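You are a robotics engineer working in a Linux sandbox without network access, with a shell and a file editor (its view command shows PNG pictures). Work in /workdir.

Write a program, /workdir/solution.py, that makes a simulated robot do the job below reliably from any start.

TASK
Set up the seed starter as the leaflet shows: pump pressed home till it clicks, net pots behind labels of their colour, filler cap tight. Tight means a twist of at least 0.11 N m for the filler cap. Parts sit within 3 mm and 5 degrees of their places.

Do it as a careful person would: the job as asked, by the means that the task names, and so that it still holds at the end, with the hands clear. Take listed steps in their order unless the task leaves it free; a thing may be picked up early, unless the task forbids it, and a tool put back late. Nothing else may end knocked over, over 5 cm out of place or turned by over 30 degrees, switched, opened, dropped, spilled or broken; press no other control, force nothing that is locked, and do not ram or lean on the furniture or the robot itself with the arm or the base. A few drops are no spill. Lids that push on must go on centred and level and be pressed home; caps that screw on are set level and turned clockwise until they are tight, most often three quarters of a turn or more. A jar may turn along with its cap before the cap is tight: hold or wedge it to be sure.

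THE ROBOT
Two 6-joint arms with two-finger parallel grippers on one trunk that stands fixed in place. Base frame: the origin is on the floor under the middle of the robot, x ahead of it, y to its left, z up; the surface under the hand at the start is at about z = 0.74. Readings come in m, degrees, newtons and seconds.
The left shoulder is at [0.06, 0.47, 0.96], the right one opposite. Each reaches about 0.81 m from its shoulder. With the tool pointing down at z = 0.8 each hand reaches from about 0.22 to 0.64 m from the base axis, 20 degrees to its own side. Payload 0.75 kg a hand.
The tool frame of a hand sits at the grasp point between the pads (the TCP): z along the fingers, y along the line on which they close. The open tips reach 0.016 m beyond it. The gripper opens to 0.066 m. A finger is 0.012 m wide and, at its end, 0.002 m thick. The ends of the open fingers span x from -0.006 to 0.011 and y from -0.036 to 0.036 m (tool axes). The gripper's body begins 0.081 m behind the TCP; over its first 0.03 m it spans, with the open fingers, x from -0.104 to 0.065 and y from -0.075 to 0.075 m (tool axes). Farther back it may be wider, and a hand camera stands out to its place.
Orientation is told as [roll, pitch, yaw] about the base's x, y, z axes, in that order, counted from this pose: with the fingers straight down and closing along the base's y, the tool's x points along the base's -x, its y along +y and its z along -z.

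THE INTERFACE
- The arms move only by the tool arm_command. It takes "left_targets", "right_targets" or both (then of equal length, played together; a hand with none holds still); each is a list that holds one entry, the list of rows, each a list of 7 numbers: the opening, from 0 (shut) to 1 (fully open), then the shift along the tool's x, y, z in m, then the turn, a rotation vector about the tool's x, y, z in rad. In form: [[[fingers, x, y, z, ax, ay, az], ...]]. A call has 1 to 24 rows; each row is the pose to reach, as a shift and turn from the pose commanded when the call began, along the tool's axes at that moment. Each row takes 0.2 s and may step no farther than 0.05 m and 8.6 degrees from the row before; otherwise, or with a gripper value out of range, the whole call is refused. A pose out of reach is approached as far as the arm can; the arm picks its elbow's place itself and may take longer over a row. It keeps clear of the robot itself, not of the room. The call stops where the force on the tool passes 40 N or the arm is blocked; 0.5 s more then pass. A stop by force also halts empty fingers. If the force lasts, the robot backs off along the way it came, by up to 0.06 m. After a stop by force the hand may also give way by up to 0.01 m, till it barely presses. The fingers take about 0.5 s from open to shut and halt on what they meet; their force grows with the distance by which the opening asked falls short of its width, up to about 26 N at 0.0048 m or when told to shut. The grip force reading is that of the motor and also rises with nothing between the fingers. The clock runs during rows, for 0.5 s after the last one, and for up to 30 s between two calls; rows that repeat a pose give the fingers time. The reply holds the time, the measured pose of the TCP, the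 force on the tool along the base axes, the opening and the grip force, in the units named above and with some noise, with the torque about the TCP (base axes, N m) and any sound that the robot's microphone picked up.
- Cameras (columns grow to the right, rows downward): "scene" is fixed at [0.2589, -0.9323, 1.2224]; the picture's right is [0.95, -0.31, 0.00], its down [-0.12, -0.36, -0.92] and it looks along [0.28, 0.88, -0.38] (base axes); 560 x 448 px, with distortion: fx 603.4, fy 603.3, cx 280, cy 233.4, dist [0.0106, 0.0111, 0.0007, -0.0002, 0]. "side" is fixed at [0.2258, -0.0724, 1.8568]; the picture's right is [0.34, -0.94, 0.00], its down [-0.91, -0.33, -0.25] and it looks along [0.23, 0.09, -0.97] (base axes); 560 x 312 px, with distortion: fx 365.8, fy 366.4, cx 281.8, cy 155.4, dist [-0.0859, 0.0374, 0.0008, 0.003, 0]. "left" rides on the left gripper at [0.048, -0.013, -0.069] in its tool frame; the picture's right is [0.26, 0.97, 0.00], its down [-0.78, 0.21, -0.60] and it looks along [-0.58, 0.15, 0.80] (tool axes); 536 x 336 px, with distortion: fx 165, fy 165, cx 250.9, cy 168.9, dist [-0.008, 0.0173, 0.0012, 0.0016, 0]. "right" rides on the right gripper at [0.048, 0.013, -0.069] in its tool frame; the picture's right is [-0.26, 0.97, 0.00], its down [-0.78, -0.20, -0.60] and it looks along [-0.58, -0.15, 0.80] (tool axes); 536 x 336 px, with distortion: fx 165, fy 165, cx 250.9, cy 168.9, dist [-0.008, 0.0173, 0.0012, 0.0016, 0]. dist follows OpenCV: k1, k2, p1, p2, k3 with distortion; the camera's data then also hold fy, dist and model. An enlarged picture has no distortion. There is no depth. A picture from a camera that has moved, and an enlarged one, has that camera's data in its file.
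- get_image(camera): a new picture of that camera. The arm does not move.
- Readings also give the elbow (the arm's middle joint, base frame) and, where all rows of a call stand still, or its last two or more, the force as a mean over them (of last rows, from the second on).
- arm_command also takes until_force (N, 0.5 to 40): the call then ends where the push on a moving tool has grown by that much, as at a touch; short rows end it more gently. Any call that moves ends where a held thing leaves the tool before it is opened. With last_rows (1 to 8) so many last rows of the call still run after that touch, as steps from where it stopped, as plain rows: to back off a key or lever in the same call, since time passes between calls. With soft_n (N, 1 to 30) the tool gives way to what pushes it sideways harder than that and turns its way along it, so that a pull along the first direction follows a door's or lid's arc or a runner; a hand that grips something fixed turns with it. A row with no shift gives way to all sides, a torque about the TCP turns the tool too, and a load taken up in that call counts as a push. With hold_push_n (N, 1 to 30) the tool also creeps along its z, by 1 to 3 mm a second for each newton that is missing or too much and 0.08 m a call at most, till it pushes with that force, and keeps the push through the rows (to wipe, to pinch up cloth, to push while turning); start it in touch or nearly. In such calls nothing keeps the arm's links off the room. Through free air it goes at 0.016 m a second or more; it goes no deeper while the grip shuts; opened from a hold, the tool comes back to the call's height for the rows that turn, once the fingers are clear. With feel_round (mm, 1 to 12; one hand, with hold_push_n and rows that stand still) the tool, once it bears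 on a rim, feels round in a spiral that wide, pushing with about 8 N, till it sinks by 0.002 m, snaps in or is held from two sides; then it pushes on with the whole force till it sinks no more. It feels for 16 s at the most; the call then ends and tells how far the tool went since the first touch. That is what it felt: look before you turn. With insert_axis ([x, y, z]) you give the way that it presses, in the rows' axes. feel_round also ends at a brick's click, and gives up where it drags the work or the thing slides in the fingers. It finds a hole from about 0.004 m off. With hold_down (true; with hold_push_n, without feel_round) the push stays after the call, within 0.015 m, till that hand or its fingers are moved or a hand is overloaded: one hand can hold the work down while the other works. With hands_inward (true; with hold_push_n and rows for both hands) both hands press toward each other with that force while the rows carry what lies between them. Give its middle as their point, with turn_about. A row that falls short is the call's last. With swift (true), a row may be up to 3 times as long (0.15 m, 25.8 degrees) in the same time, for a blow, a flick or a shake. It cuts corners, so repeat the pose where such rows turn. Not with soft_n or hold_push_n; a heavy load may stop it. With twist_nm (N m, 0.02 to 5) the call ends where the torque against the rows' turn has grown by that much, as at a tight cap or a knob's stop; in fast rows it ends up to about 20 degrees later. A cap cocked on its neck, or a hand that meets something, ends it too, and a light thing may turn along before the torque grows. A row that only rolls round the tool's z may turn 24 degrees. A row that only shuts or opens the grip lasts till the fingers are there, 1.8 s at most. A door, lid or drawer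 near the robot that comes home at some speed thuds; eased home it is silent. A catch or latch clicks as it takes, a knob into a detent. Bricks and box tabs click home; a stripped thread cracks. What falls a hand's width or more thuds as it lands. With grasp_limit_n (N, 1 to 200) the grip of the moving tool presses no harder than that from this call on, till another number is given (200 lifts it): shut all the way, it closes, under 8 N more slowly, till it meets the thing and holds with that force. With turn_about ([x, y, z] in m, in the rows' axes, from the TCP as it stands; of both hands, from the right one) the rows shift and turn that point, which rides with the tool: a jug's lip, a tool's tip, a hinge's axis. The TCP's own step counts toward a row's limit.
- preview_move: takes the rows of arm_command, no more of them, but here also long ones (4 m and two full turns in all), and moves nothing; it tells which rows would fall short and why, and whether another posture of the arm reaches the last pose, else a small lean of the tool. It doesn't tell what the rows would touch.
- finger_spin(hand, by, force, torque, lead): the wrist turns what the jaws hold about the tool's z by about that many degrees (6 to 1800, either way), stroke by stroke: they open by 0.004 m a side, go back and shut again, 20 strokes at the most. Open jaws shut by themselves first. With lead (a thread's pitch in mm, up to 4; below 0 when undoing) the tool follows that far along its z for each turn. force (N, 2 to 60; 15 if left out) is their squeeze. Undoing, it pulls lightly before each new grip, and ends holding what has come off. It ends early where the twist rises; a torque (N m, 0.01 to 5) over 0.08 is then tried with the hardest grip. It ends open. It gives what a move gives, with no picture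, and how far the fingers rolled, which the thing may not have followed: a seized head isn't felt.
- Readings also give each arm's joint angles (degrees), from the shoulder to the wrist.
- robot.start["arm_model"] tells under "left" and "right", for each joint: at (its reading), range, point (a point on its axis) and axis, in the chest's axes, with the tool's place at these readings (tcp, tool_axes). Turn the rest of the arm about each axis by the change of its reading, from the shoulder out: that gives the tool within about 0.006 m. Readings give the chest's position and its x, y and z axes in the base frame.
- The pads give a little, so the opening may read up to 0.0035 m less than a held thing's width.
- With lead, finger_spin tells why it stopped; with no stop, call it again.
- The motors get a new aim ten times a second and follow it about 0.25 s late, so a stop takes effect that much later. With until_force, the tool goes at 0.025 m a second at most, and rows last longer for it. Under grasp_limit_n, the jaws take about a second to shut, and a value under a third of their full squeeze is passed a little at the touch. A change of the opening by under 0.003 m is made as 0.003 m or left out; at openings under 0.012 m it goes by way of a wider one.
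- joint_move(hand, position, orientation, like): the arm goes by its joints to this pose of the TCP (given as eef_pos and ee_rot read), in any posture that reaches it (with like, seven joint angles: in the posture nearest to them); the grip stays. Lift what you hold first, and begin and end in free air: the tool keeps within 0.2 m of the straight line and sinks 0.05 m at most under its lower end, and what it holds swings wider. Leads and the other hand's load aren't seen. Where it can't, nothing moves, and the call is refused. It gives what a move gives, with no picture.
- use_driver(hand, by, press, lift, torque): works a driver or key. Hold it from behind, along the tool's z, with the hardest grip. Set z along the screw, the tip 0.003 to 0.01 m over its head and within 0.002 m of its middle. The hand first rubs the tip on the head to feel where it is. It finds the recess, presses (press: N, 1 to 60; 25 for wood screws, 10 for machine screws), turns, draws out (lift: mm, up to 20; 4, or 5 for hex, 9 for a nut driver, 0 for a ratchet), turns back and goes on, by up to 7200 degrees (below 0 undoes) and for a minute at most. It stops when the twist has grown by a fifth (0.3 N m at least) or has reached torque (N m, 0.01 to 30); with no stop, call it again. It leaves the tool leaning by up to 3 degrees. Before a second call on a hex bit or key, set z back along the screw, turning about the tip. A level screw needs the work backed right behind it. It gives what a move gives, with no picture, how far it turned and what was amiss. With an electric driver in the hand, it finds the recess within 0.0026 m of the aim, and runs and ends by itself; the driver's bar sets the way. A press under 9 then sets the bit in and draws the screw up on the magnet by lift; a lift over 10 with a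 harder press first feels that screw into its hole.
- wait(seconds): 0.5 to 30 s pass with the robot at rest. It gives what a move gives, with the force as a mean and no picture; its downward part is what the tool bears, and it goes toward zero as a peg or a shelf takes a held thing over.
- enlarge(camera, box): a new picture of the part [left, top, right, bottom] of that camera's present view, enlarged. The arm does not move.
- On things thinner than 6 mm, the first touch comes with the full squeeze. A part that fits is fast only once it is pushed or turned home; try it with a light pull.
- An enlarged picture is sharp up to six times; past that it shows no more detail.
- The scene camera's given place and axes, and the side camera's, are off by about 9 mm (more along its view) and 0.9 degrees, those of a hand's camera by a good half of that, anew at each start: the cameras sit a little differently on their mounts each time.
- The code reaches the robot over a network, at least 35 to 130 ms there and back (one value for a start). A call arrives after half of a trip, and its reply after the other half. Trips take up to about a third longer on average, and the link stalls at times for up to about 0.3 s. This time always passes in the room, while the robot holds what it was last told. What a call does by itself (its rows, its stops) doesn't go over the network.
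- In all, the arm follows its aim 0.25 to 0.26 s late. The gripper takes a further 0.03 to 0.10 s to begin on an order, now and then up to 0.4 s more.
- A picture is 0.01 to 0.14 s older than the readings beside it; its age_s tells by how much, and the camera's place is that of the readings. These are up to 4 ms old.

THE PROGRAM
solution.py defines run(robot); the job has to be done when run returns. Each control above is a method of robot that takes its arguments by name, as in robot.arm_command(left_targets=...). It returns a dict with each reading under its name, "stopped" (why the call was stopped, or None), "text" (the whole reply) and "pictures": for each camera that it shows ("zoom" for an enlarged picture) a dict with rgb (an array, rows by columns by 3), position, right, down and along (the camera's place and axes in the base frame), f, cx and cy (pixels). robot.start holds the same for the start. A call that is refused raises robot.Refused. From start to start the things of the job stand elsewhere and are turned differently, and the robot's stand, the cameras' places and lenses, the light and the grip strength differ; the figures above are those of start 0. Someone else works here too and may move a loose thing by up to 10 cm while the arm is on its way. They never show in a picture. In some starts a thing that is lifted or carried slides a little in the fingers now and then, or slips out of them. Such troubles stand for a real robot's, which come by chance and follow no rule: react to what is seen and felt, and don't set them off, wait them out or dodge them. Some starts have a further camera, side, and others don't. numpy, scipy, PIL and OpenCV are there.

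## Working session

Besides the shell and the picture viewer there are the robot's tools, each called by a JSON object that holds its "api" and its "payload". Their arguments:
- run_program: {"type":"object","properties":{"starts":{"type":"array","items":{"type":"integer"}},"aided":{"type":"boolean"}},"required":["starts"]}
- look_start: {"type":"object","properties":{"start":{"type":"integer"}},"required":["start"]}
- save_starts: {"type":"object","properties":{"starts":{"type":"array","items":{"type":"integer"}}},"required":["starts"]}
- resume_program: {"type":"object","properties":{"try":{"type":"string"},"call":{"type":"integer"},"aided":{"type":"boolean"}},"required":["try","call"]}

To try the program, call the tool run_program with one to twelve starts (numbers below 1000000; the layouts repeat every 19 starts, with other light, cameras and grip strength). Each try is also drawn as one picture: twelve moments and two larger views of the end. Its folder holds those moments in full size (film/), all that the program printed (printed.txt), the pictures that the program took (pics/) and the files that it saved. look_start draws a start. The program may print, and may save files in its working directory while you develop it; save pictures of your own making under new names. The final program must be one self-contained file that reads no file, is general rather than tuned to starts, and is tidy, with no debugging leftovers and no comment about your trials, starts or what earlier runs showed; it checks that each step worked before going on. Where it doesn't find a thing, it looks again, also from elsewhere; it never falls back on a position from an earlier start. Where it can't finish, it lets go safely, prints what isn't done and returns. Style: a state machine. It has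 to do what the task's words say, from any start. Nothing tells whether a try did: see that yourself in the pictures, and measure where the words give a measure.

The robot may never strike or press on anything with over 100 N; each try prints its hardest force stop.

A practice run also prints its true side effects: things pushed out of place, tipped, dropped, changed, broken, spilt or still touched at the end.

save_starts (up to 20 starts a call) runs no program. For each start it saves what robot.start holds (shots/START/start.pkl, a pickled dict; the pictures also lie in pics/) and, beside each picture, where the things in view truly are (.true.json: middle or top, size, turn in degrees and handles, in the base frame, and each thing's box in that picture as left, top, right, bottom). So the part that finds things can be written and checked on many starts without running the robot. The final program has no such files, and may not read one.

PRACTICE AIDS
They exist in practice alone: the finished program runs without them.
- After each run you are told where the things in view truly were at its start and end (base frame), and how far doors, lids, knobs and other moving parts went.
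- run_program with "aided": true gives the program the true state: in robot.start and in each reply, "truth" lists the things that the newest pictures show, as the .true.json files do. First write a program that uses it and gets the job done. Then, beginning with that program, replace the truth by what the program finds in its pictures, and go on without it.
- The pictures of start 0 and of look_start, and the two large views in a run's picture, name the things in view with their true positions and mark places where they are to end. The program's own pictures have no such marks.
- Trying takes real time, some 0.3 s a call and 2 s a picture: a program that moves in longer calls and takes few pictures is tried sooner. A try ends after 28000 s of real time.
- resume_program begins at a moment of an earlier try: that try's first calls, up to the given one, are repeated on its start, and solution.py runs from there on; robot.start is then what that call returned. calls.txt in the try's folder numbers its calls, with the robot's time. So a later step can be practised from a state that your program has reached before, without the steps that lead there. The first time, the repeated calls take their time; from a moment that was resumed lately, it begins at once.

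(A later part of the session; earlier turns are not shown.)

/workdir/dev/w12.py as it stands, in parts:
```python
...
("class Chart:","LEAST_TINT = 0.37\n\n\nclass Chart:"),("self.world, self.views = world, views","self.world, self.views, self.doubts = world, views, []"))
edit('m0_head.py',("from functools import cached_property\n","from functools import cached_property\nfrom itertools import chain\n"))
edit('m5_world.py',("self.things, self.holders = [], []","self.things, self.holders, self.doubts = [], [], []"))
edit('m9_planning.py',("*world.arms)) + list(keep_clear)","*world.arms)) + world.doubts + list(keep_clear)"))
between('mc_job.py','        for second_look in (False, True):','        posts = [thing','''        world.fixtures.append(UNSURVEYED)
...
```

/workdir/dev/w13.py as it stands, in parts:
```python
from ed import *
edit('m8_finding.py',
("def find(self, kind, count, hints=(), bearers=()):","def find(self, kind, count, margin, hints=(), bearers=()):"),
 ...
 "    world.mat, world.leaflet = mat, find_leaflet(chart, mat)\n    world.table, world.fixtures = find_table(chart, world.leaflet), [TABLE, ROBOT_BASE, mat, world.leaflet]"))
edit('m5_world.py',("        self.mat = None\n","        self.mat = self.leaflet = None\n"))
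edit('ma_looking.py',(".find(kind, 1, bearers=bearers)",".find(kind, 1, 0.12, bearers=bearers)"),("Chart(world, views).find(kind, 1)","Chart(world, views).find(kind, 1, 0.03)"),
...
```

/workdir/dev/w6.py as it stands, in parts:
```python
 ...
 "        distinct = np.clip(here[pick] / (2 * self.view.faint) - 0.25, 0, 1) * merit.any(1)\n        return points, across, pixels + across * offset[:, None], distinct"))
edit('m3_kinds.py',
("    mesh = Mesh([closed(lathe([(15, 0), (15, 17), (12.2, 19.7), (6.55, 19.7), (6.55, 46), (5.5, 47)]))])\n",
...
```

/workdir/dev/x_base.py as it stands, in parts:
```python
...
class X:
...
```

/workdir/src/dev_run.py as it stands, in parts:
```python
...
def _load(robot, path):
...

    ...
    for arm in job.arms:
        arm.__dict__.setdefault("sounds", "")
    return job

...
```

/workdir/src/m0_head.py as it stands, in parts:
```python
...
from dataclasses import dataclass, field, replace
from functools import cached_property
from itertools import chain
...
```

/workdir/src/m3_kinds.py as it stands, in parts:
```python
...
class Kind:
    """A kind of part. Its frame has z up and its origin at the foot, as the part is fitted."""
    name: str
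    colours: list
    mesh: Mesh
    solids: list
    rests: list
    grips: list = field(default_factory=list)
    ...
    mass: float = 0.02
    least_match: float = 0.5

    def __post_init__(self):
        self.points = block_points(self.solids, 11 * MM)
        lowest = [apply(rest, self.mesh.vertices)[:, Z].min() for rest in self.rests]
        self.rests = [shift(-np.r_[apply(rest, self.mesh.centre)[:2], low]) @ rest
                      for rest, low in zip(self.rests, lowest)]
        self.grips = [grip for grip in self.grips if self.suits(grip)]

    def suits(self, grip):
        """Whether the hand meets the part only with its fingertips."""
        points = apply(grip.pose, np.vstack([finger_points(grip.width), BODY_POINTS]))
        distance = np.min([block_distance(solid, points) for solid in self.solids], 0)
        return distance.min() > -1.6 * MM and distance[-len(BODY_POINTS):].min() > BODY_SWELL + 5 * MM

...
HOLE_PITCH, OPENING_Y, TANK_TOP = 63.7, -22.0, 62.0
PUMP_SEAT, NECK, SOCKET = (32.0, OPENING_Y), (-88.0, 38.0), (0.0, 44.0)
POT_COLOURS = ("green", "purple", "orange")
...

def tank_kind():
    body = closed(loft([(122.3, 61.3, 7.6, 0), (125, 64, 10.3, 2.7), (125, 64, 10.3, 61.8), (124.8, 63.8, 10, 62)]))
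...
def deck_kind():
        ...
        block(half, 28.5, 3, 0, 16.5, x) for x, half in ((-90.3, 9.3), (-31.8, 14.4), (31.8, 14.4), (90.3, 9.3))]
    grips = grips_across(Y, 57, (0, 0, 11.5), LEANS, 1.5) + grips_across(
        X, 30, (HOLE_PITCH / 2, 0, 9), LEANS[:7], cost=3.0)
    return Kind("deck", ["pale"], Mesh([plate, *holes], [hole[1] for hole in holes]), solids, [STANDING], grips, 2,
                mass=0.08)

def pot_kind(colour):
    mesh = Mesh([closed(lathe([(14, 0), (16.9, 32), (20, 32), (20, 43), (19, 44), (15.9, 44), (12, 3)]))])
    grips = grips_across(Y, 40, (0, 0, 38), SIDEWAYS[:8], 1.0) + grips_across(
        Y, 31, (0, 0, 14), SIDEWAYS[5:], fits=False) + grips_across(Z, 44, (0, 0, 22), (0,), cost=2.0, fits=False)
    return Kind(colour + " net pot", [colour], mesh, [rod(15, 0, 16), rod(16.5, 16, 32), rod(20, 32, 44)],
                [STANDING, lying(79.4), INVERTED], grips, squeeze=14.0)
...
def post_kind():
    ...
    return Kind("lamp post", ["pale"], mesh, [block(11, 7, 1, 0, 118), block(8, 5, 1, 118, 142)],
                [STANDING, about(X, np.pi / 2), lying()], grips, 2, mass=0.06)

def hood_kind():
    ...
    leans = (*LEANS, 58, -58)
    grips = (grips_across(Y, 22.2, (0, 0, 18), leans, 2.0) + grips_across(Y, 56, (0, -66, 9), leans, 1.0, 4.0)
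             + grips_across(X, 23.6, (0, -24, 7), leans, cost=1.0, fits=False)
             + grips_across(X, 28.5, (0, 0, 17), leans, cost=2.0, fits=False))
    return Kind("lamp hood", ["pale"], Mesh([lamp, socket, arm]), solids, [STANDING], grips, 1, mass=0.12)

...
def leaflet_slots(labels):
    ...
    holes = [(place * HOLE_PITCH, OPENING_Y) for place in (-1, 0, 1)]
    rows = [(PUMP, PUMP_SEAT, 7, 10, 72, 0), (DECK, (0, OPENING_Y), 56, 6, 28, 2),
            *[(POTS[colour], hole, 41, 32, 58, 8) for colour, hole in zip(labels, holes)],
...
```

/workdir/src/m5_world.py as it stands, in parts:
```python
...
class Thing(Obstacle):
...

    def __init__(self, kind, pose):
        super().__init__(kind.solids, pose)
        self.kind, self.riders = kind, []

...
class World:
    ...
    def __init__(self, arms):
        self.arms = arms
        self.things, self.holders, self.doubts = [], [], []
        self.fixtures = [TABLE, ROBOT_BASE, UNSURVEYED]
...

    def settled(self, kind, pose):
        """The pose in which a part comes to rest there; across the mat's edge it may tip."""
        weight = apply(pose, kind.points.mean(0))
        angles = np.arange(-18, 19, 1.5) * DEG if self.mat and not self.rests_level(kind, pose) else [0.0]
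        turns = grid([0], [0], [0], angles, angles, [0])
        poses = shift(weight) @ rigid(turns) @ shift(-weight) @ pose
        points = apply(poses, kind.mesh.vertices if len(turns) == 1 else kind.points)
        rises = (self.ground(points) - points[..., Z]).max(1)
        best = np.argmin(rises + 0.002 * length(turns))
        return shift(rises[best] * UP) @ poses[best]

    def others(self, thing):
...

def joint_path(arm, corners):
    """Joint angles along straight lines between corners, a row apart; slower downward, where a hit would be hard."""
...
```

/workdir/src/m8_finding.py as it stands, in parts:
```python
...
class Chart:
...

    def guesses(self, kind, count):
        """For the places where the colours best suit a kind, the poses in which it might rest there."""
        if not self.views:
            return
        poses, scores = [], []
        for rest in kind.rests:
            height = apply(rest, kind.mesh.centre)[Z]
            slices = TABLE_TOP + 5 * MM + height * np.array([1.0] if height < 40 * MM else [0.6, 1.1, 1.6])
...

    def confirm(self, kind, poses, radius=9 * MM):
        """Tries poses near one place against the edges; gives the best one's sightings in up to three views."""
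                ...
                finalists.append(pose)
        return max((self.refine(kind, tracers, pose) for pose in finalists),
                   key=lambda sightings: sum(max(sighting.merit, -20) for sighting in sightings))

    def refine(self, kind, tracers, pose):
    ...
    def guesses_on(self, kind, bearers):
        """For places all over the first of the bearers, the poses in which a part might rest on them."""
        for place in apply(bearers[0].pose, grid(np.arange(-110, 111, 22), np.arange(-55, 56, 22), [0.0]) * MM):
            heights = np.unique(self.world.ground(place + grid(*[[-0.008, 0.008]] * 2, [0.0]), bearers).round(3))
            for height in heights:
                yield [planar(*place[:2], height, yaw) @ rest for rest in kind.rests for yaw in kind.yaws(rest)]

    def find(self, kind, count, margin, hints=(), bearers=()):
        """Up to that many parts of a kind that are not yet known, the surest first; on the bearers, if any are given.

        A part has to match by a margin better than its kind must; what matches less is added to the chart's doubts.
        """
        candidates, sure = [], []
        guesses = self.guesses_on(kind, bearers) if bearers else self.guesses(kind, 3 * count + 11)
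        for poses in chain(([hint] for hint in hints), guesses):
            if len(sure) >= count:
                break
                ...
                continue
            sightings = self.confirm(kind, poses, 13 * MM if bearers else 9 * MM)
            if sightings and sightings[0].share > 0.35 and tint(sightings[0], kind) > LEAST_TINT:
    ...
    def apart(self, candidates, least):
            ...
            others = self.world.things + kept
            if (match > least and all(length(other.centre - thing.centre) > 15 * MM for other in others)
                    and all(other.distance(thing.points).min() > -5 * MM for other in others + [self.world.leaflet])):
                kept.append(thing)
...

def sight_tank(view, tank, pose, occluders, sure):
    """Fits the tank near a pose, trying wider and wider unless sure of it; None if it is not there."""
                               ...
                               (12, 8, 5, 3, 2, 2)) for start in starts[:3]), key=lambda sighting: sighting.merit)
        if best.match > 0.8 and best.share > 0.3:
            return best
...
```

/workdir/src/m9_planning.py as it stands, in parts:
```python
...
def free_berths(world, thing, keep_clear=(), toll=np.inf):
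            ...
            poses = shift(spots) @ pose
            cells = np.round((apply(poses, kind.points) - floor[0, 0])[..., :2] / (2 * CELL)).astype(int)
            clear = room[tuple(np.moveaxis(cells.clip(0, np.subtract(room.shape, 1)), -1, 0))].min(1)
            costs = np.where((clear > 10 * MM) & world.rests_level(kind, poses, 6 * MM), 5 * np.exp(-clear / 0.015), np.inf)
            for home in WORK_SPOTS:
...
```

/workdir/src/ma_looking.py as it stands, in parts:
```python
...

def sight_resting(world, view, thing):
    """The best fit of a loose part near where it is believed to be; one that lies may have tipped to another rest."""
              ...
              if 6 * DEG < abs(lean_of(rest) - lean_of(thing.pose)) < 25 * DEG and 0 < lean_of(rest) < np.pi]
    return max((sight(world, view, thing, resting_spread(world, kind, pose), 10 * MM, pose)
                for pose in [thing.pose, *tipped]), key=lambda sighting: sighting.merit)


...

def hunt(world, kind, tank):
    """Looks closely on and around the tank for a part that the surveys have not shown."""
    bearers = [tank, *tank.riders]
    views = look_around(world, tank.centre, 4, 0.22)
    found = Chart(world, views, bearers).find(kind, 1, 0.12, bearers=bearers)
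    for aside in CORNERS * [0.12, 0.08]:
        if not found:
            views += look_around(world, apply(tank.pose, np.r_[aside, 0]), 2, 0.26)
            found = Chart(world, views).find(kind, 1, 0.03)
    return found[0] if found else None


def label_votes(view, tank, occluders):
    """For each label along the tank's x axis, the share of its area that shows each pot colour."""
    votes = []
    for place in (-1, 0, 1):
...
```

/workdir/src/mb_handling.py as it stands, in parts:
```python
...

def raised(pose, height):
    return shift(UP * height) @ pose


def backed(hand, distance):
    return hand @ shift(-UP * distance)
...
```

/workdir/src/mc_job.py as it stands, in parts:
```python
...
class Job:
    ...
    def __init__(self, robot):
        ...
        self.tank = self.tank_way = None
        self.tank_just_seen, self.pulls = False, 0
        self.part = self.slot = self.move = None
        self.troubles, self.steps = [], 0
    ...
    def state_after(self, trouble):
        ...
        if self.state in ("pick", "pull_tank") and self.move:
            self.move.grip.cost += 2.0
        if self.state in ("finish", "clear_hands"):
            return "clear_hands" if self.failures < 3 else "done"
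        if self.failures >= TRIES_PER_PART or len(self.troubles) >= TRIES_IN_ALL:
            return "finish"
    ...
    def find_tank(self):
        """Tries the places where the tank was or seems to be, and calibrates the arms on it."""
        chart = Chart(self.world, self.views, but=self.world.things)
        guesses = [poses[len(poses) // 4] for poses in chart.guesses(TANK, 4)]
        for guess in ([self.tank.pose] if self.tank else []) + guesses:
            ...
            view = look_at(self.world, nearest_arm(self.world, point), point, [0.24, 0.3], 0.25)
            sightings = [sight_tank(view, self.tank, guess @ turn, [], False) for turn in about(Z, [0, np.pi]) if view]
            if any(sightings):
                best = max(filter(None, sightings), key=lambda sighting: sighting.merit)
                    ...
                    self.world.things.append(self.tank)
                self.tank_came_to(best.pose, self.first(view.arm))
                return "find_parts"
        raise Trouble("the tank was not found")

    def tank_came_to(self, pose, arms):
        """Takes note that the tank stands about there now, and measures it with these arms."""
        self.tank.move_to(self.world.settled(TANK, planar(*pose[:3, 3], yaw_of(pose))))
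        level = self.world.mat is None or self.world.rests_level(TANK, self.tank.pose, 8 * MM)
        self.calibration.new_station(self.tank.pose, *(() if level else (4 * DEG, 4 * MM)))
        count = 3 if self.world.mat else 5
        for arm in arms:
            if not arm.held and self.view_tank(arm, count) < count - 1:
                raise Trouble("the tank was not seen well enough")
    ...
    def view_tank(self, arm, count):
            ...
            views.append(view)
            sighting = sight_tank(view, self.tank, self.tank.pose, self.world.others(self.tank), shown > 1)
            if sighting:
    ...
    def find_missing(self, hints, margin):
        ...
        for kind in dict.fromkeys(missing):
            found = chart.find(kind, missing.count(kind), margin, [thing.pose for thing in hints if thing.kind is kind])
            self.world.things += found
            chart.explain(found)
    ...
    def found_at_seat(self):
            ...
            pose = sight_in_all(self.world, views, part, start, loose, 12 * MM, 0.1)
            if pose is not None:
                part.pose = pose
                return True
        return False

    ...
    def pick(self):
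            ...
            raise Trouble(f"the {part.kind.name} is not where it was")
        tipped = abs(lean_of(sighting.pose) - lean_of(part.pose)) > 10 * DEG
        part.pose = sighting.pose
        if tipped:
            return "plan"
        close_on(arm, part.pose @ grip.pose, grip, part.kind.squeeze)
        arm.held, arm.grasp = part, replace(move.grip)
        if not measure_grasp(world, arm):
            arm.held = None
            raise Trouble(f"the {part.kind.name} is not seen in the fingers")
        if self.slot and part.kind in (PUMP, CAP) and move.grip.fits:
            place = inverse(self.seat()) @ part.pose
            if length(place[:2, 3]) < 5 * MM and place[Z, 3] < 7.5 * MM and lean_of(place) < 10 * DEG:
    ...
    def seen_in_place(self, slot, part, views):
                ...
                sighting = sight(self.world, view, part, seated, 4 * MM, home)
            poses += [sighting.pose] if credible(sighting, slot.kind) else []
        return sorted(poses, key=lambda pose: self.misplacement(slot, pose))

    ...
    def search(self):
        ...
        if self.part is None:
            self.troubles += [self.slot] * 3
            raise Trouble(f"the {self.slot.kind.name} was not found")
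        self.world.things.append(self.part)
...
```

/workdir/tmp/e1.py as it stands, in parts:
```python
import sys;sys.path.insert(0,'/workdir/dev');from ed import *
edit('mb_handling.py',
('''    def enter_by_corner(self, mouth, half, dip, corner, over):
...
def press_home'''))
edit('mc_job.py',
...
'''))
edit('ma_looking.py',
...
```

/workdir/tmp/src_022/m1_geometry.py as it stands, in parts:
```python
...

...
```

```bash
cd /workdir; dev/tw 024_start80 232 372 120 | grep -v "sight.*tank" | head -50
```

```text
#232 t392 plan deck 
#232 t392 carry deck left lean 0 w57 cost 2.2
  DROPPED deck at [-31.   8. 153.]
  TROUBLE carry: dropped
#235 t398 recover deck 
#237 t399 survey_table deck 
#290 t469 find_tank deck 
#314 t518 find_parts deck 
     sight #325 deck m0.36 s0.80 t0.99 [-5.7  7.   0.2] [ 2.4 -0.2  0.2]
     sight #325 deck m0.33 s1.00 t0.98 [-4.1  7.9  1.4] [ 0.6 -0.4 -0. ]
     sight #325 deck m0.31 s0.95 t0.99 [-6.7 -6.2  0.1] [-5.5  3.  -0.9]
     sight #325 deck m0.37 s0.80 t0.99 [-5.7  7.1 -1.5] [ 2.9 -2.   0.2]
     sight #325 deck m0.39 s1.00 t0.98 [-4.3 13.7 13.2] [-4.6  0.9 -0. ]
     sight #325 deck m0.32 s0.96 t0.99 [-6.3 -6.  -4.2] [-4.  -1.2 -0.6]
     sight #325 deck m0.34 s0.82 t0.99 [ 5.7  8.3 -4.1] [ 0.1  1.5 -0. ]
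     sight #325 deck m0.38 s1.00 t0.98 [-4.3 13.7 10. ] [-4.5  0.8 -0. ]
     sight #325 deck m0.32 s0.98 t0.99 [-6.8  8.5 -4.6] [-0.5  0.7 -0. ]
#350 t615 read_labels deck 
#350 t615 next_part deck 
#350 t615 plan deck 
#350 t615 pick deck left lean 21 w57 cost 3.2
     sight #353 deck m0.68 s0.80 t0.48 [ 1.1  0.1 -0.3] [-0.2  0.2 -0.1]
     sight #358 deck m0.70 s0.65 t0.53 [-0.1 -0.4 -0.5] [-0.4  0.   0.3]
     grasp True [-0.1 -0.1  0.6] [-0.1 -0.4 -0.3] w 56.2
#359 t632 plan deck 
#359 t632 carry deck left lean 0 w57 cost 1.7
     sight #363 deck m0.63 s0.65 t0.98 [-0.   0.1 -0.1] [-0.1 -0.1 -0.1]
     sight #363 deck m0.59 s0.66 t0.98 [ 0.5 -0.4 -0.9] [-0.6 -0.3 -0.4]
     sight #363 deck m0.77 s0.28 t0.96 [-0.1  0.1 -0.1] [ 0.  -0.4  0. ]
     grasp True [-0.2  0.4  1. ] [-0.8 -0.6  0.4] w 56.2
#363 t638 fit deck 
     lower to 0.5 1.0 -> [-2.6 -2.1  6. ] [-0.1, 0.1, 2.6]  
     lower to -0.5  -> [0.7 0.2 5.4] [4.3, -5.8, -0.1]  
     lower to -0.5  -> [1.7 0.2 3.7] [-2.5, 3.9, 2.3]  
     lower to -0.5  -> [1.7 0.2 1.5] [-2.0, 6.0, 2.5]  
     lower to -1.0 2.0 -> [-0.5 -0.5  1.1] [-2.8, 5.7, 3.4]  
     lower to -0.5  -> [-0.6 -0.5  1.2] [1.4, -2.8, 5.3]  
     lower to -1.0 12.0 -> [-0.6 -0.7  1. ] [-0.1, -0.9, 11.5]  
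     lower to -1.0 22.0 -> [-0.6 -0.8  0.9] [-1.4, 2.2, 15.5]  
     lower to -1.0 32.0 -> [-0.7 -0.7  0.4] [-1.0, 1.5, 22.5]  
```

```bash
cd /workdir; cat > dev/vw.py <<'E'
"""views(run, first, last): Views of a logged run, with the job as it was at the last state at or before `first`, using src/core.py-like solution"""
import rep,glob,os,pickle,cv2,numpy as np
_M={};_R={}
def states(run): return sorted((int(os.path.basename(f).split('_')[1]),os.path.getmtime(f),f) for f in glob.glob(f'/workdir/runs/{run}/state_*'))
def setup(run,sol='/workdir/solution.py'):
    if sol not in _M: _M[sol]=rep.module(sol);_M[sol]._say=lambda *w:None
    if run not in _R: _R.clear();_R[run]=rep.Replay(run)
    return _M[sol],_R[run]
def views(run,first,last,name=None):
    S,r=setup(run);f=[s for s in states(run) if s[0]<=first and (not name or s[2].endswith(name+'.pkl'))][-1];job=S._load(r,f[2]);out=[]
    for i in range(f[0],min(last,len(r.L['calls']))):
        n,k,reply=r.L['calls'][i][:3]
        if n=='enlarge':
            arm=next(a for a in job.arms if a.side==k['camera']);p=reply['pictures']['zoom']
            if i>=first: out.append(S.View(arm,{**p,'rgb':cv2.imdecode(p['rgb'],1)}));out[-1].call=i+1;out[-1].truth=reply.get('truth')
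        else:
            for a in job.arms: a.read(reply)
    return S,job,out
def truth(run,call,name):
    S,r=setup(run)
    for c in r.L['calls'][:call][::-1]:
        t=[t for t in c[2].get('truth') or [] if t['name']==name]
        if t: return t
E
cat > dev/lk.py <<'E'
import vw,sys,glob,numpy as np,os
for d in sorted(sum([glob.glob('/workdir/runs/'+a+'*') for a in sys.argv[2:]],[])):
  run=os.path.basename(d)
  for n,_,f in vw.states(run):
    if not f.endswith('_pick.pkl'): continue
    S,job,V=vw.views(run,n,n+7,'pick')
    if not V or job.part.kind.name.split()[-1] not in sys.argv[1].split(','): continue
    p=job.part;k=p.kind;w=job.world;v=V[0]
    base=S.sight(w,v,p,S.resting_spread(w,k,p.pose),.01)
    c=k.mesh.centre
    alts=[S.shift([s*.0637,0,0]) for s in(-1,1)] if k is S.DECK else [S.shift(c)@S.about(S.Y,np.pi)@S.shift(-c)]
    res=[S.sight(w,v,p,S.resting_spread(w,k,base.pose@a),.004,base.pose@a) for a in alts]
    a=max(res,key=lambda s:s.merit)
    T=[t for t in v.truth if S._NAMES.get(t['name']) is k];t=min(T,key=lambda t:np.linalg.norm(t['centre']-p.centre)) if T else None
    print(run[-2:],n,k.name,'lean %d true %s'%(S.lean_of(p.pose)/S.DEG,t and t['tilt']),'m %.2f %.2f merit %.0f %.0f'%(base.match,a.match,base.merit,a.merit),'<<<' if a.merit>base.merit else '',flush=True)
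E
cd dev; (./L lk.py cap,dome 023 024 > ../tmp/lk1.txt 2>&1 &  ./L lk.py deck,hood,cone 023 024 > ../tmp/lk2.txt 2>&1; wait); cd ..; grep cap tmp/lk1.txt; for k in dome deck hood cone; do echo $k $(cat tmp/lk?.txt | grep -c $k); cat tmp/lk?.txt | grep $k | awk '{d=$(NF-1)-$NF; if($NF=="<<<")d=$(NF-2)-$(NF-1); print d,$0}' | sort -n | head -7; done; tail -2 tmp/lk1.txt
```

```text
57 755 filler cap lean 0 true 0 m 0.87 0.66 merit 66 38 
58 501 filler cap lean 0 true 0 m 0.87 0.66 merit 68 40 
59 655 filler cap lean 0 true 0 m 0.89 0.67 merit 70 41 
61 522 filler cap lean 0 true 0 m 0.87 0.66 merit 66 37 
66 563 filler cap lean 0 true 0 m 0.87 0.67 merit 67 40 
68 699 filler cap lean 0 true 0 m 0.88 0.66 merit 68 39 
71 621 filler cap lean 0 true 0 m 0.89 0.68 merit 69 42 
72 717 filler cap lean 0 true 0 m 0.86 0.67 merit 66 40 
79 1039 filler cap lean 1 true 0 m 0.88 0.65 merit 68 37 
83 616 filler cap lean 179 true 0 m 0.65 0.87 merit 37 68 <<<
83 638 filler cap lean 90 true 90 m 0.87 0.81 merit 67 75 <<<
83 659 filler cap lean 0 true 180 m 0.89 0.86 merit 69 83 <<<
91 781 filler cap lean 0 true 0 m 0.87 0.65 merit 68 38 
dome 55
-7 68 666 dome lean 16 true 17 m 0.95 0.96 merit 69 76 <<<
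-4 72 690 dome lean 11 true 13 m 0.95 0.96 merit 71 75 <<<
-4 91 756 dome lean 12 true 13 m 0.97 0.97 merit 72 76 <<<
0 79 1008 dome lean 1 true 0 m 0.96 0.94 merit 72 72 <<<
5 91 142 dome lean 0 true 0 m 0.02 0.02 merit -74 -79 
11 61 487 dome lean 1 true 0 m 0.95 0.87 merit 72 61 
22 83 534 dome lean 0 true 0 m 0.95 0.77 merit 67 45 
deck 35
-61 80 350 deck lean 21 true 22 m 0.68 0.92 merit 34 95 <<<
40 68 103 deck lean 4 true 4 m 0.92 0.82 merit 68 28 
41 72 105 deck lean 0 true 0 m 0.92 0.71 merit 80 39 
45 72 340 deck lean 0 true 0 m 0.90 0.77 merit 69 24 
45 91 102 deck lean 0 true 0 m 0.91 0.70 merit 81 36 
46 57 104 deck lean 0 true 0 m 0.95 0.85 merit 79 33 
46 61 219 deck lean 0 true 0 m 0.91 0.79 merit 72 26 
hood 20
-16 91 1650 lamp hood lean 1 true 175 m 0.65 0.76 merit 20 36 <<<
-15 91 1333 lamp hood lean 5 true 175 m 0.72 0.83 merit 28 43 <<<
-7 91 1435 lamp hood lean 5 true 175 m 0.84 0.89 merit 45 52 <<<
-6 91 1841 lamp hood lean 4 true 175 m 0.85 0.89 merit 45 51 <<<
-5 91 1532 lamp hood lean 5 true 175 m 0.64 0.70 merit 12 17 <<<
-3 91 1945 lamp hood lean 4 true 175 m 0.83 0.86 merit 32 35 <<<
-1 91 1134 lamp hood lean 1 true 175 m 0.54 0.55 merit 3 4 <<<
cone 45
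29 80 1264 peat cone lean 1 true 3 m 0.91 0.69 merit 42 13 
29 80 1659 peat cone lean 2 true 3 m 0.90 0.69 merit 42 13 
30 80 1174 peat cone lean 3 true 3 m 0.95 0.71 merit 44 14 
32 80 1137 peat cone lean 3 true 3 m 0.95 0.68 merit 44 12 
33 80 1482 peat cone lean 2 true 3 m 0.90 0.63 merit 42 9 
34 80 1621 peat cone lean 2 true 3 m 0.92 0.63 merit 43 9 
36 80 1440 peat cone lean 0 true 3 m 0.91 0.59 merit 42 6 
91 756 dome lean 12 true 13 m 0.97 0.97 merit 72 76 <<<
91 781 filler cap lean 0 true 0 m 0.87 0.65 merit 68 38 
```

```bash
cd /workdir/dev; cat > w9.py <<'E'
import vw,numpy as np
for run,a,b in [('024_start75',295,330),('024_start82',325,345),('024_start90',262,280),('024_start80',290,314),('024_start91',1075,1100),('023_start61',885,905)]:
    n=[s[0] for s in vw.states(run) if s[2].endswith('find_tank.pkl') and a-25<s[0]<b][0]
    S,job,V=vw.views(run,n,n+14,'find_tank');T=job.calibration.tank;w=job.world;w.things=[job.tank,*job.tank.riders]
    out=[]
    for v in V[:3]:
        def f(E,lid):
            t=S.Thing(S.TANK,E);t.riders=[S.Thing(r.kind,E@S.inverse(job.tank.pose)@r.pose) for r in job.tank.riders]+[S.Thing(S.DECK,E@S.shift([0,-.022,.056]))]*lid
            w.things=[t,*t.riders]
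            g=S.sight(w,v,t,S.spread(E,t.centre,.002,.002,.5*S.DEG,.5*S.DEG),.004,E)
            return g.match,S.length(S.apply(g.pose,S.TANK.points)-S.apply(E,S.TANK.points)).max()*1000
        if v.call and f(T,0)[0]>0: out.append('%.2f/%.1f lid %.2f/%.1f off'%(*f(T,0),*f(T,1))+''.join(' %.2f'%f(T@S.shift([d,0,0]),1)[0] for d in(.01,-.02,.06)))
    print(run[-2:],' | '.join(out))
E
./L w9.py
```

```text
75 0.67/0.6 lid 0.96/0.6 off 0.60 0.56 0.40 | 0.66/0.9 lid 0.95/0.7 off 0.67 0.55 0.42 | 0.60/0.9 lid 0.97/0.9 off 0.69 0.62 0.47
82 0.68/0.7 lid 0.96/0.6 off 0.67 0.61 0.43 | 0.66/0.5 lid 0.96/0.4 off 0.65 0.62 0.43 | 0.61/0.7 lid 0.96/0.8 off 0.72 0.61 0.48
90 0.52/0.5 lid 0.94/0.6 off 0.72 0.64 0.44 | 0.52/0.4 lid 0.94/0.5 off 0.72 0.64 0.45 | 0.49/0.4 lid 0.92/0.4 off 0.62 0.61 0.39
80 0.91/0.4 lid 0.87/0.3 off 0.53 0.46 0.44 | 0.91/0.4 lid 0.88/0.3 off 0.53 0.45 0.43 | 0.89/0.5 lid 0.89/0.5 off 0.51 0.46 0.46
91 0.93/1.1 lid 0.93/1.1 off 0.62 0.60 0.41 | 0.92/0.8 lid 0.92/0.8 off 0.63 0.63 0.41 | 0.91/0.5 lid 0.91/0.5 off 0.47 0.57 0.35
61 0.85/0.5 lid 0.85/0.5 off 0.47 0.57 0.38 | 0.86/0.5 lid 0.86/0.5 off 0.46 0.58 0.41 | 0.89/0.3 lid 0.89/0.3 off 0.43 0.42 0.36
```

```bash
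cd /workdir; rm -rf tmp/src_024; cp -r src tmp/src_024; cat > tmp/e2.py <<'E'
import sys;sys.path.insert(0,'/workdir/dev');from ed import *
edit('m3_kinds.py',
('''    """A kind of part. Its frame has z up and its origin at the foot, as the part is fitted."""
''','''    """A kind of part. Its frame has z up and its origin at the foot, as the part is fitted.

    `rests` are the ways in which it lies by itself and `props` those in which it may lean on something.
    `lookalikes` are changes of its pose that leave its outline much the same.
    """
'''),
('''    least_match: float = 0.5

    def __post_init__(self):
        self.points = block_points(self.solids, 11 * MM)
        lowest = [apply(rest, self.mesh.vertices)[:, Z].min() for rest in self.rests]
        self.rests = [shift(-np.r_[apply(rest, self.mesh.centre)[:2], low]) @ rest
                      for rest, low in zip(self.rests, lowest)]
        self.grips = [grip for grip in self.grips if self.suits(grip)]
''','''    least_match: float = 0.5
    props: list = ()
    lookalikes: list = ()

    def __post_init__(self):
        self.points = block_points(self.solids, 11 * MM)
        self.rests, self.props = ([self.grounded(turn) for turn in turns] for turns in (self.rests, self.props))
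        self.grips = [grip for grip in self.grips if self.suits(grip)]
        self.lookalikes = self.lookalikes or [shift(self.mesh.centre) @ lying(180) @ shift(-self.mesh.centre)]

    def grounded(self, turn):
        """The pose in which the part, so turned, touches the ground with its middle over the origin."""
        return shift(-np.r_[apply(turn, self.mesh.centre)[:2], apply(turn, self.mesh.vertices)[:, Z].min()]) @ turn
'''),
('''def tank_kind():''','''def rolled(*degrees):
    return list(about(X, np.array(degrees) * DEG))


def tank_kind():'''),
('''    grips = grips_across(Y, 57, (0, 0, 11.5), LEANS, 1.5) + grips_across(
        X, 30, (HOLE_PITCH / 2, 0, 9), LEANS[:7], cost=3.0)
    return Kind("deck", ["pale"], Mesh([plate, *holes], [hole[1] for hole in holes]), solids, [STANDING], grips, 2,
                mass=0.08)''','''    grips = (grips_across(Y, 57, (0, 0, 10), LEANS[:3], 1.5) + grips_across(Y, 57, (0, 0, 11.5), LEANS, 1.5, 1.0)
             + grips_across(X, 30, (HOLE_PITCH / 2, 0, 9), LEANS[:7], cost=4.0))
    return Kind("deck", ["pale"], Mesh([plate, *holes], [hole[1] for hole in holes]), solids, [STANDING], grips, 2,
                mass=0.08, props=[lying(20), *rolled(30, 50, 70, 90)],
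                lookalikes=[shift([way * HOLE_PITCH * MM, 0, 0]) for way in (-1, 1)])'''),
('''    grips = grips_across(Y, 40, (0, 0, 38), SIDEWAYS[:8], 1.0) + grips_across(
        Y, 31, (0, 0, 14), SIDEWAYS[5:], fits=False) + grips_across(Z, 44, (0, 0, 22), (0,), cost=2.0, fits=False)
''','''    grips = (grips_across(Y, 40, (0, 0, 36.5), SIDEWAYS[:3], 1.0) + grips_across(Y, 40, (0, 0, 38), SIDEWAYS[:8], 1.0, 0.7)
             + grips_across(Y, 31, (0, 0, 14), SIDEWAYS[5:], fits=False)
             + grips_across(Z, 44, (0, 0, 22), (0,), cost=2.0, fits=False))
'''),
('''                [STANDING, about(X, np.pi / 2), lying()], grips, 2, mass=0.06)''',
 '''                [STANDING, *rolled(90), lying()], grips, 2, mass=0.06, props=rolled(25, 45, 62, 118, 135, 155))'''),
('''    grips = (grips_across(Y, 22.2, (0, 0, 18), leans, 2.0) + grips_across(Y, 56, (0, -66, 9), leans, 1.0, 4.0)
             + grips_across(X, 23.6, (0, -24, 7), leans, cost=1.0, fits=False)
             + grips_across(X, 28.5, (0, 0, 17), leans, cost=2.0, fits=False))
    return Kind("lamp hood", ["pale"], Mesh([lamp, socket, arm]), solids, [STANDING], grips, 1, mass=0.12)''',
'''    grips = (grips_across(Y, 22.2, (0, 0, 17), LEANS[:3]) + grips_across(Y, 22.2, (0, 0, 18), leans, cost=0.7)
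             + grips_across(Y, 56, (0, -66, 9), leans, 1.0, 4.5)
             + grips_across(X, 23.6, (0, -24, 7), leans, cost=1.5, fits=False)
             + grips_across(X, 23.6, (0, -20, 9), range(75, 300, 15), cost=1.5, fits=False)
             + grips_across(X, 28.5, (0, 0, 12), ALL_ROUND, 4.0, 3.0, fits=False))
    return Kind("lamp hood", ["pale"], Mesh([lamp, socket, arm]), solids, [STANDING, *rolled(90, 175.3)], grips, 1,
                mass=0.12, props=rolled(30, 45, 60, 75, 105, 120, 135, 150, -40, -60, -120, -140))'''),
)
edit('m5_world.py',
('''        self.things, self.holders, self.doubts = [], [], []''','''        self.things, self.holders, self.doubts, self.misses = [], [], [], []'''),
('''    def settled(self, kind, pose):
        """The pose in which a part comes to rest there; across the mat's edge it may tip."""
        weight = apply(pose, kind.points.mean(0))
        angles = np.arange(-18, 19, 1.5) * DEG if self.mat and not self.rests_level(kind, pose) else [0.0]
        turns = grid([0], [0], [0], angles, angles, [0])
        poses = shift(weight) @ rigid(turns) @ shift(-weight) @ pose
        points = apply(poses, kind.mesh.vertices if len(turns) == 1 else kind.points)
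        rises = (self.ground(points) - points[..., Z]).max(1)
        best = np.argmin(rises + 0.002 * length(turns))
        return shift(rises[best] * UP) @ poses[best]
''','''    def settled(self, kind, pose):
        """The pose in which a part comes to rest there; across the mat's edge it may tip."""
        uneven = self.mat and not self.rests_level(kind, pose)
        return settle(kind, pose, self.ground, np.arange(-18, 19, 1.5) * DEG if uneven else [0.0])

    def phantom(self, kind, pose):
        """Whether a hand has twice failed to take a part that seemed to be in this pose."""
        centre = apply(pose, kind.mesh.centre)
        return sum(miss.kind is kind and length(miss.centre - centre) < 10 * MM and lean_of(inverse(pose) @ miss.pose) < 0.5
                   for miss in self.misses) > 1
'''),
('''def joint_path(arm, corners):''','''def settle(kind, pose, ground, angles):
    """The part lowered onto the ground, and tipped by those of the angles that bring its weight lowest."""
    weight, turns = apply(pose, kind.points.mean(0)), grid([0], [0], [0], angles, angles, [0])
    poses = shift(weight) @ rigid(turns) @ shift(-weight) @ pose
    points = apply(poses, kind.mesh.vertices if len(turns) == 1 else kind.points)
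    rises = (ground(points) - points[..., Z]).max(1)
    best = np.argmin(rises + 0.002 * length(turns))
    return shift(rises[best] * UP) @ poses[best]


def cell_values(values, points):
    """What a map over all cells, or over every so many of them, holds under points."""
    cells = np.round((points - CELLS[0, 0])[..., :2] / CELL * len(values) / len(CELLS)).astype(int)
    return values[tuple(np.moveaxis(cells.clip(0, np.subtract(values.shape, 1)), -1, 0))]


def joint_path(arm, corners):'''))
edit('m9_planning.py',
('''            cells = np.round((apply(poses, kind.points) - floor[0, 0])[..., :2] / (2 * CELL)).astype(int)
            clear = room[tuple(np.moveaxis(cells.clip(0, np.subtract(room.shape, 1)), -1, 0))].min(1)
''','''            clear = cell_values(room, apply(poses, kind.points)).min(1)
'''))
edit('m8_finding.py',
('''    def guesses(self, kind, count):
        """For the places where the colours best suit a kind, the poses in which it might rest there."""
        if not self.views:
            return
        poses, scores = [], []
        for rest in kind.rests:
''','''    def guesses(self, kind, count, rests=()):
        """For the places where the colours best suit a kind, the poses in which it might rest there."""
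        if not self.views:
            return
        poses, scores = [], []
        for rest in rests or kind.rests:
'''),
('''        return max((self.refine(kind, tracers, pose) for pose in finalists),
                   key=lambda sightings: sum(max(sighting.merit, -20) for sighting in sightings))
''','''        fits = [self.refine(kind, tracers, pose) for pose in finalists if not self.world.phantom(kind, pose)]
        return max(fits, key=lambda sightings: sum(max(each.merit, -20) - lean_of(each.pose) for each in sightings),
                   default=[])
'''),
('''        for place in apply(bearers[0].pose, grid(np.arange(-110, 111, 22), np.arange(-55, 56, 22), [0.0]) * MM):
            heights = np.unique(self.world.ground(place + grid(*[[-0.008, 0.008]] * 2, [0.0]), bearers).round(3))
            for height in heights:
                yield [planar(*place[:2], height, yaw) @ rest for rest in kind.rests for yaw in kind.yaws(rest)]

    def find(self, kind, count, margin, hints=(), bearers=()):
        """Up to that many parts of a kind that are not yet known, the surest first; on the bearers, if any are given.

        A part has to match by a margin better than its kind must; what matches less is added to the chart's doubts.
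        """
        candidates, sure = [], []
        guesses = self.guesses_on(kind, bearers) if bearers else self.guesses(kind, 3 * count + 11)
        for poses in chain(([hint] for hint in hints), guesses):
''','''        ground = partial(cell_values, self.world.ground(CELLS, bearers))
        for place in apply(bearers[0].pose, grid(np.arange(-110, 111, 22), np.arange(-55, 56, 22), [0.0]) * MM):
            poses = [planar(*place[:2], 0.0, yaw) @ rest for rest in kind.rests for yaw in kind.yaws(rest)]
            if kind.props:
                yield [settle(kind, pose, ground, np.arange(-24, 25, 4) * DEG) for pose in poses]
            else:
                for height in np.unique(ground(place + grid(*[[-0.008, 0.008]] * 2, [0.0])).round(3)):
                    yield [raised(pose, height) for pose in poses]

    def find(self, kind, count, margin, guesses):
        """Up to that many parts of a kind that are not yet known, the surest first.

        A part has to match by a margin better than its kind must; what matches less is added to the chart's doubts.
        """
        candidates, sure = [], []
        for poses in guesses:
'''),
('''            sightings = self.confirm(kind, poses, 13 * MM if bearers else 9 * MM)''',
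 '''            sightings = self.confirm(kind, poses, 13 * MM if self.world.over_tank(poses[0]) else 9 * MM)'''),
('''            if (match > least and all(length(other.centre - thing.centre) > 15 * MM for other in others)
''','''            if (match > least and not self.world.phantom(thing.kind, thing.pose)
                    and all(length(other.centre - thing.centre) > 15 * MM for other in others)
'''),
('''def sight_tank(view, tank, pose, occluders, sure):''','''def sight_tank(view, tank, pose, occluders, sure, least_match):'''),
('''        if best.match > 0.8 and best.share > 0.3:''','''        if best.match > least_match and best.share > 0.3:'''),
)
edit('m8_finding.py',('''13 * MM if self.world.over_tank(poses[0]) else 9 * MM)''','''radius)'''),
('''    def find(self, kind, count, margin, guesses):''','''    def find(self, kind, count, margin, guesses, radius=9 * MM):'''),
('''    def confirm(self, kind, poses, radius=9 * MM):''','''    def confirm(self, kind, poses, radius):'''))
edit('m0_head.py',('from functools import cached_property','from functools import cached_property, partial'))
edit('m1_geometry.py',('''def planar(x, y, z, yaw):''','''def raised(pose, height):
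    return shift(UP * height) @ pose


def planar(x, y, z, yaw):'''))
edit('mb_handling.py',('''def raised(pose, height):
    return shift(UP * height) @ pose


''',''))
edit('ma_looking.py',
('''def sight_resting(world, view, thing):''','''def best_of_lookalikes(world, view, thing, sighting):
    """A sighting, or that of a pose which looks much the same if it fits clearly better."""
    poses = [sighting.pose @ change for change in thing.kind.lookalikes]
    rivals = [sight(world, view, thing, spread(pose, apply(pose, thing.kind.mesh.centre), 4 * MM, 2 * MM, 3 * DEG, 3 * DEG),
                    5 * MM, pose) for pose in poses if not world.phantom(thing.kind, pose)]
    return max([sighting, *rivals], key=lambda each: each.merit + 11 * (each is sighting))


def sight_resting(world, view, thing):'''),
('''    return max((sight(world, view, thing, resting_spread(world, kind, pose), 10 * MM, pose)
                for pose in [thing.pose, *tipped]), key=lambda sighting: sighting.merit)
''','''    sightings = [sight(world, view, thing, resting_spread(world, kind, pose), 10 * MM, pose)
                 for pose in [thing.pose, *tipped * (thing.points[:, Z].min() < MAT_TOP + 4 * MM)]]
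    return best_of_lookalikes(world, view, thing, max(sightings, key=lambda sighting: sighting.merit))
'''))
between('ma_looking.py','def hunt(','def label_votes','''def hunt(world, kind, tank):
    """Looks closely on and around the tank for a part that the surveys have not shown."""
    bearers = [tank, *tank.riders]
    views = look_around(world, tank.centre, 4, 0.22)
    chart = Chart(world, views, bearers)
    found = chart.find(kind, 1, 0.12, chart.guesses_on(kind, bearers), 13 * MM)
    for aside in CORNERS * [0.12, 0.08]:
        if not found:
            views += look_around(world, apply(tank.pose, np.r_[aside, 0]), 2, 0.26)
            chart = Chart(world, views)
            found = chart.find(kind, 1, 0.08, chart.guesses(kind, 14, kind.rests + kind.props))
    return found[0] if found else None


''')
edit('mc_job.py',
('''        self.tank_just_seen, self.pulls = False, 0
''','''        self.tank_just_seen, self.pulls, self.tank_searches = False, 0, 0
'''),
('''            self.move.grip.cost += 2.0
''','''            self.move.grip.cost += 2.0
        if self.state == "pick" and not self.world.holder(self.part) and self.part.touched:
            pass
'''),
('''        chart = Chart(self.world, self.views, but=self.world.things)
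''','''        self.tank_searches += 1
        chart = Chart(self.world, self.views, but=self.world.things)
'''),
('''            sightings = [sight_tank(view, self.tank, guess @ turn, [], False) for turn in about(Z, [0, np.pi]) if view]
''','''            sightings = [self.sight_tank(view, guess @ turn, [], False) for turn in about(Z, [0, np.pi]) if view]
'''),
('''                self.tank_came_to(best.pose, self.first(view.arm))
                return "find_parts"
        raise Trouble("the tank was not found")
''','''                self.tank_came_to(best.pose, self.first(view.arm))
                self.tank_searches = 0
                return "find_parts"
        raise Trouble("the tank was not found")

    def sight_tank(self, view, pose, occluders, sure):
        """Fits the tank, of which a part that has slipped from the hand may hide some: the deck its whole opening."""
        tank = self.tank
        if self.part and self.part.kind is DECK:
            tank = Thing(TANK, tank.pose, [*tank.riders, Thing(DECK, tank.pose @ shift(np.array(DECK_SEAT) * MM))])
        return sight_tank(view, tank, pose, occluders, sure, np.interp(self.tank_searches, [1, 4], [0.8, 0.6]))
'''),
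('''            sighting = sight_tank(view, self.tank, self.tank.pose, self.world.others(self.tank), shown > 1)''',
 '''            sighting = self.sight_tank(view, self.tank.pose, self.world.others(self.tank), shown > 1)'''),
('''            found = chart.find(kind, missing.count(kind), margin, [thing.pose for thing in hints if thing.kind is kind])
''','''            count, hinted = missing.count(kind), [[thing.pose] for thing in hints if thing.kind is kind]
            found = chart.find(kind, count, margin, chain(hinted, chart.guesses(kind, 3 * count + 11)))
'''),
('''            if pose is not None:
                part.pose = pose
                return True
''','''            if pose is not None and not self.world.phantom(part.kind, pose):
                part.pose = pose
                return True
'''),
('''        tipped = abs(lean_of(sighting.pose) - lean_of(part.pose)) > 10 * DEG
        part.pose = sighting.pose
        if tipped:
            return "plan"
        close_on(arm, part.pose @ grip.pose, grip, part.kind.squeeze)
''','''        former, part.pose = Thing(part.kind, part.pose), sighting.pose
        if length(part.pose[:3, Z] - former.pose[:3, Z]) > 0.2 or length(part.centre - former.centre) > 25 * MM:
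            return "plan"
        world.misses.append(Thing(part.kind, part.pose))
        close_on(arm, part.pose @ grip.pose, grip, part.kind.squeeze)
'''),
('''            raise Trouble(f"the {part.kind.name} is not seen in the fingers")
        if self.slot and''','''            raise Trouble(f"the {part.kind.name} is not seen in the fingers")
        world.misses.clear()
        if self.slot and'''),
('''        if self.state == "pick" and not self.world.holder(self.part) and self.part.touched:
            pass
''',''),
('''            poses += [sighting.pose] if credible(sighting, slot.kind) else []
''','''            if slot.kind is DECK:
                sighting = best_of_lookalikes(self.world, view, part, sighting)
            poses += [sighting.pose] if credible(sighting, slot.kind) else []
'''),
('''            self.troubles += [self.slot] * 3
''','''            self.troubles += [self.slot] * 2
            self.world.misses.clear()
'''),
)
edit('m5_world.py',('''    def __init__(self, kind, pose):
        super().__init__(kind.solids, pose)
        self.kind, self.riders = kind, []''','''    def __init__(self, kind, pose, riders=()):
        super().__init__(kind.solids, pose)
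        self.kind, self.riders = kind, list(riders)'''))
edit('m3_kinds.py',('''PUMP_SEAT, NECK, SOCKET = (32.0, OPENING_Y), (-88.0, 38.0), (0.0, 44.0)''','''PUMP_SEAT, DECK_SEAT, NECK, SOCKET = (32.0, OPENING_Y), (0.0, OPENING_Y, 56.0), (-88.0, 38.0), (0.0, 44.0)'''),
('(DECK, (0, OPENING_Y), 56, 6, 28, 2)','(DECK, DECK_SEAT[:2], DECK_SEAT[Z], 6, 28, 2)'))
E
python3 tmp/e2.py; sed -i 's/        arm.__dict__.setdefault("sounds", "")/&\n    job.world.__dict__.setdefault("misses", [])\n    job.__dict__.setdefault("tank_searches", 0)/' src/dev_run.py; dev/go.sh '' ''; grep -n "ALL_ROUND" src/m*.py | head; cd dev; cat > w10.py <<'E'
import vw,numpy as np,time,rep,sys
def test(run,n,name,last):
    S,job,V=vw.views(run,n,last,'search');w=job.world;k=job.slot.kind;T=vw.truth(run,last,name)[0]
    print(run,len(V),'true',T['centre'],T['yaw'],T['tilt'])
    b=[job.tank,*job.tank.riders]
    def say(f,c,t): print('  ',[(x.centre.round(3),round(S.lean_of(x.pose)/S.DEG)) for x in f],'doubts',[(x.centre.round(3),round(S.lean_of(x.pose)/S.DEG)) for x in c.doubts],round(time.time()-t))
    t=time.time();c=S.Chart(w,V[:4],b);f=c.find(k,1,.12,c.guesses_on(k,b),.013);say(f,c,t)
    for m in (6,12):
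        t=time.time();c=S.Chart(w,V[:m]);f=c.find(k,1,.08,c.guesses(k,14,k.rests+k.props));say(f,c,t)
    ims=[rep.draw(S,v,k.mesh,S.inverse(v.pose)@(f+c.doubts)[0].pose) if f+c.doubts else v.rgb for v in V[:12]];rep.show(ims,4,300)
a=sys.argv;n=[s[0] for s in vw.states(a[1]) if s[2].endswith('search.pkl')][0]
test(a[1],n,a[2],n+45)
E
./L w10.py 023_start61 'lamp hood'
```

```text
{"resume": "", "stop": [], "only": []}
src/m3_kinds.py:74:ALL_ROUND = range(0, 360, 15)
src/m3_kinds.py:180:             + grips_across(X, 28.5, (0, 0, 12), ALL_ROUND, 4.0, 3.0, fits=False))
023_start61 12 true [0.225, 0.01, 0.792] -90.0 62
   [] doubts [(array([ 0.24, -0.1 ,  0.85]), 68), (array([ 0.25, -0.01,  0.85]), 163)] 183
   [] doubts [] 11
   [] doubts [(array([ 0.21, -0.01,  0.78]), 134)] 11
```

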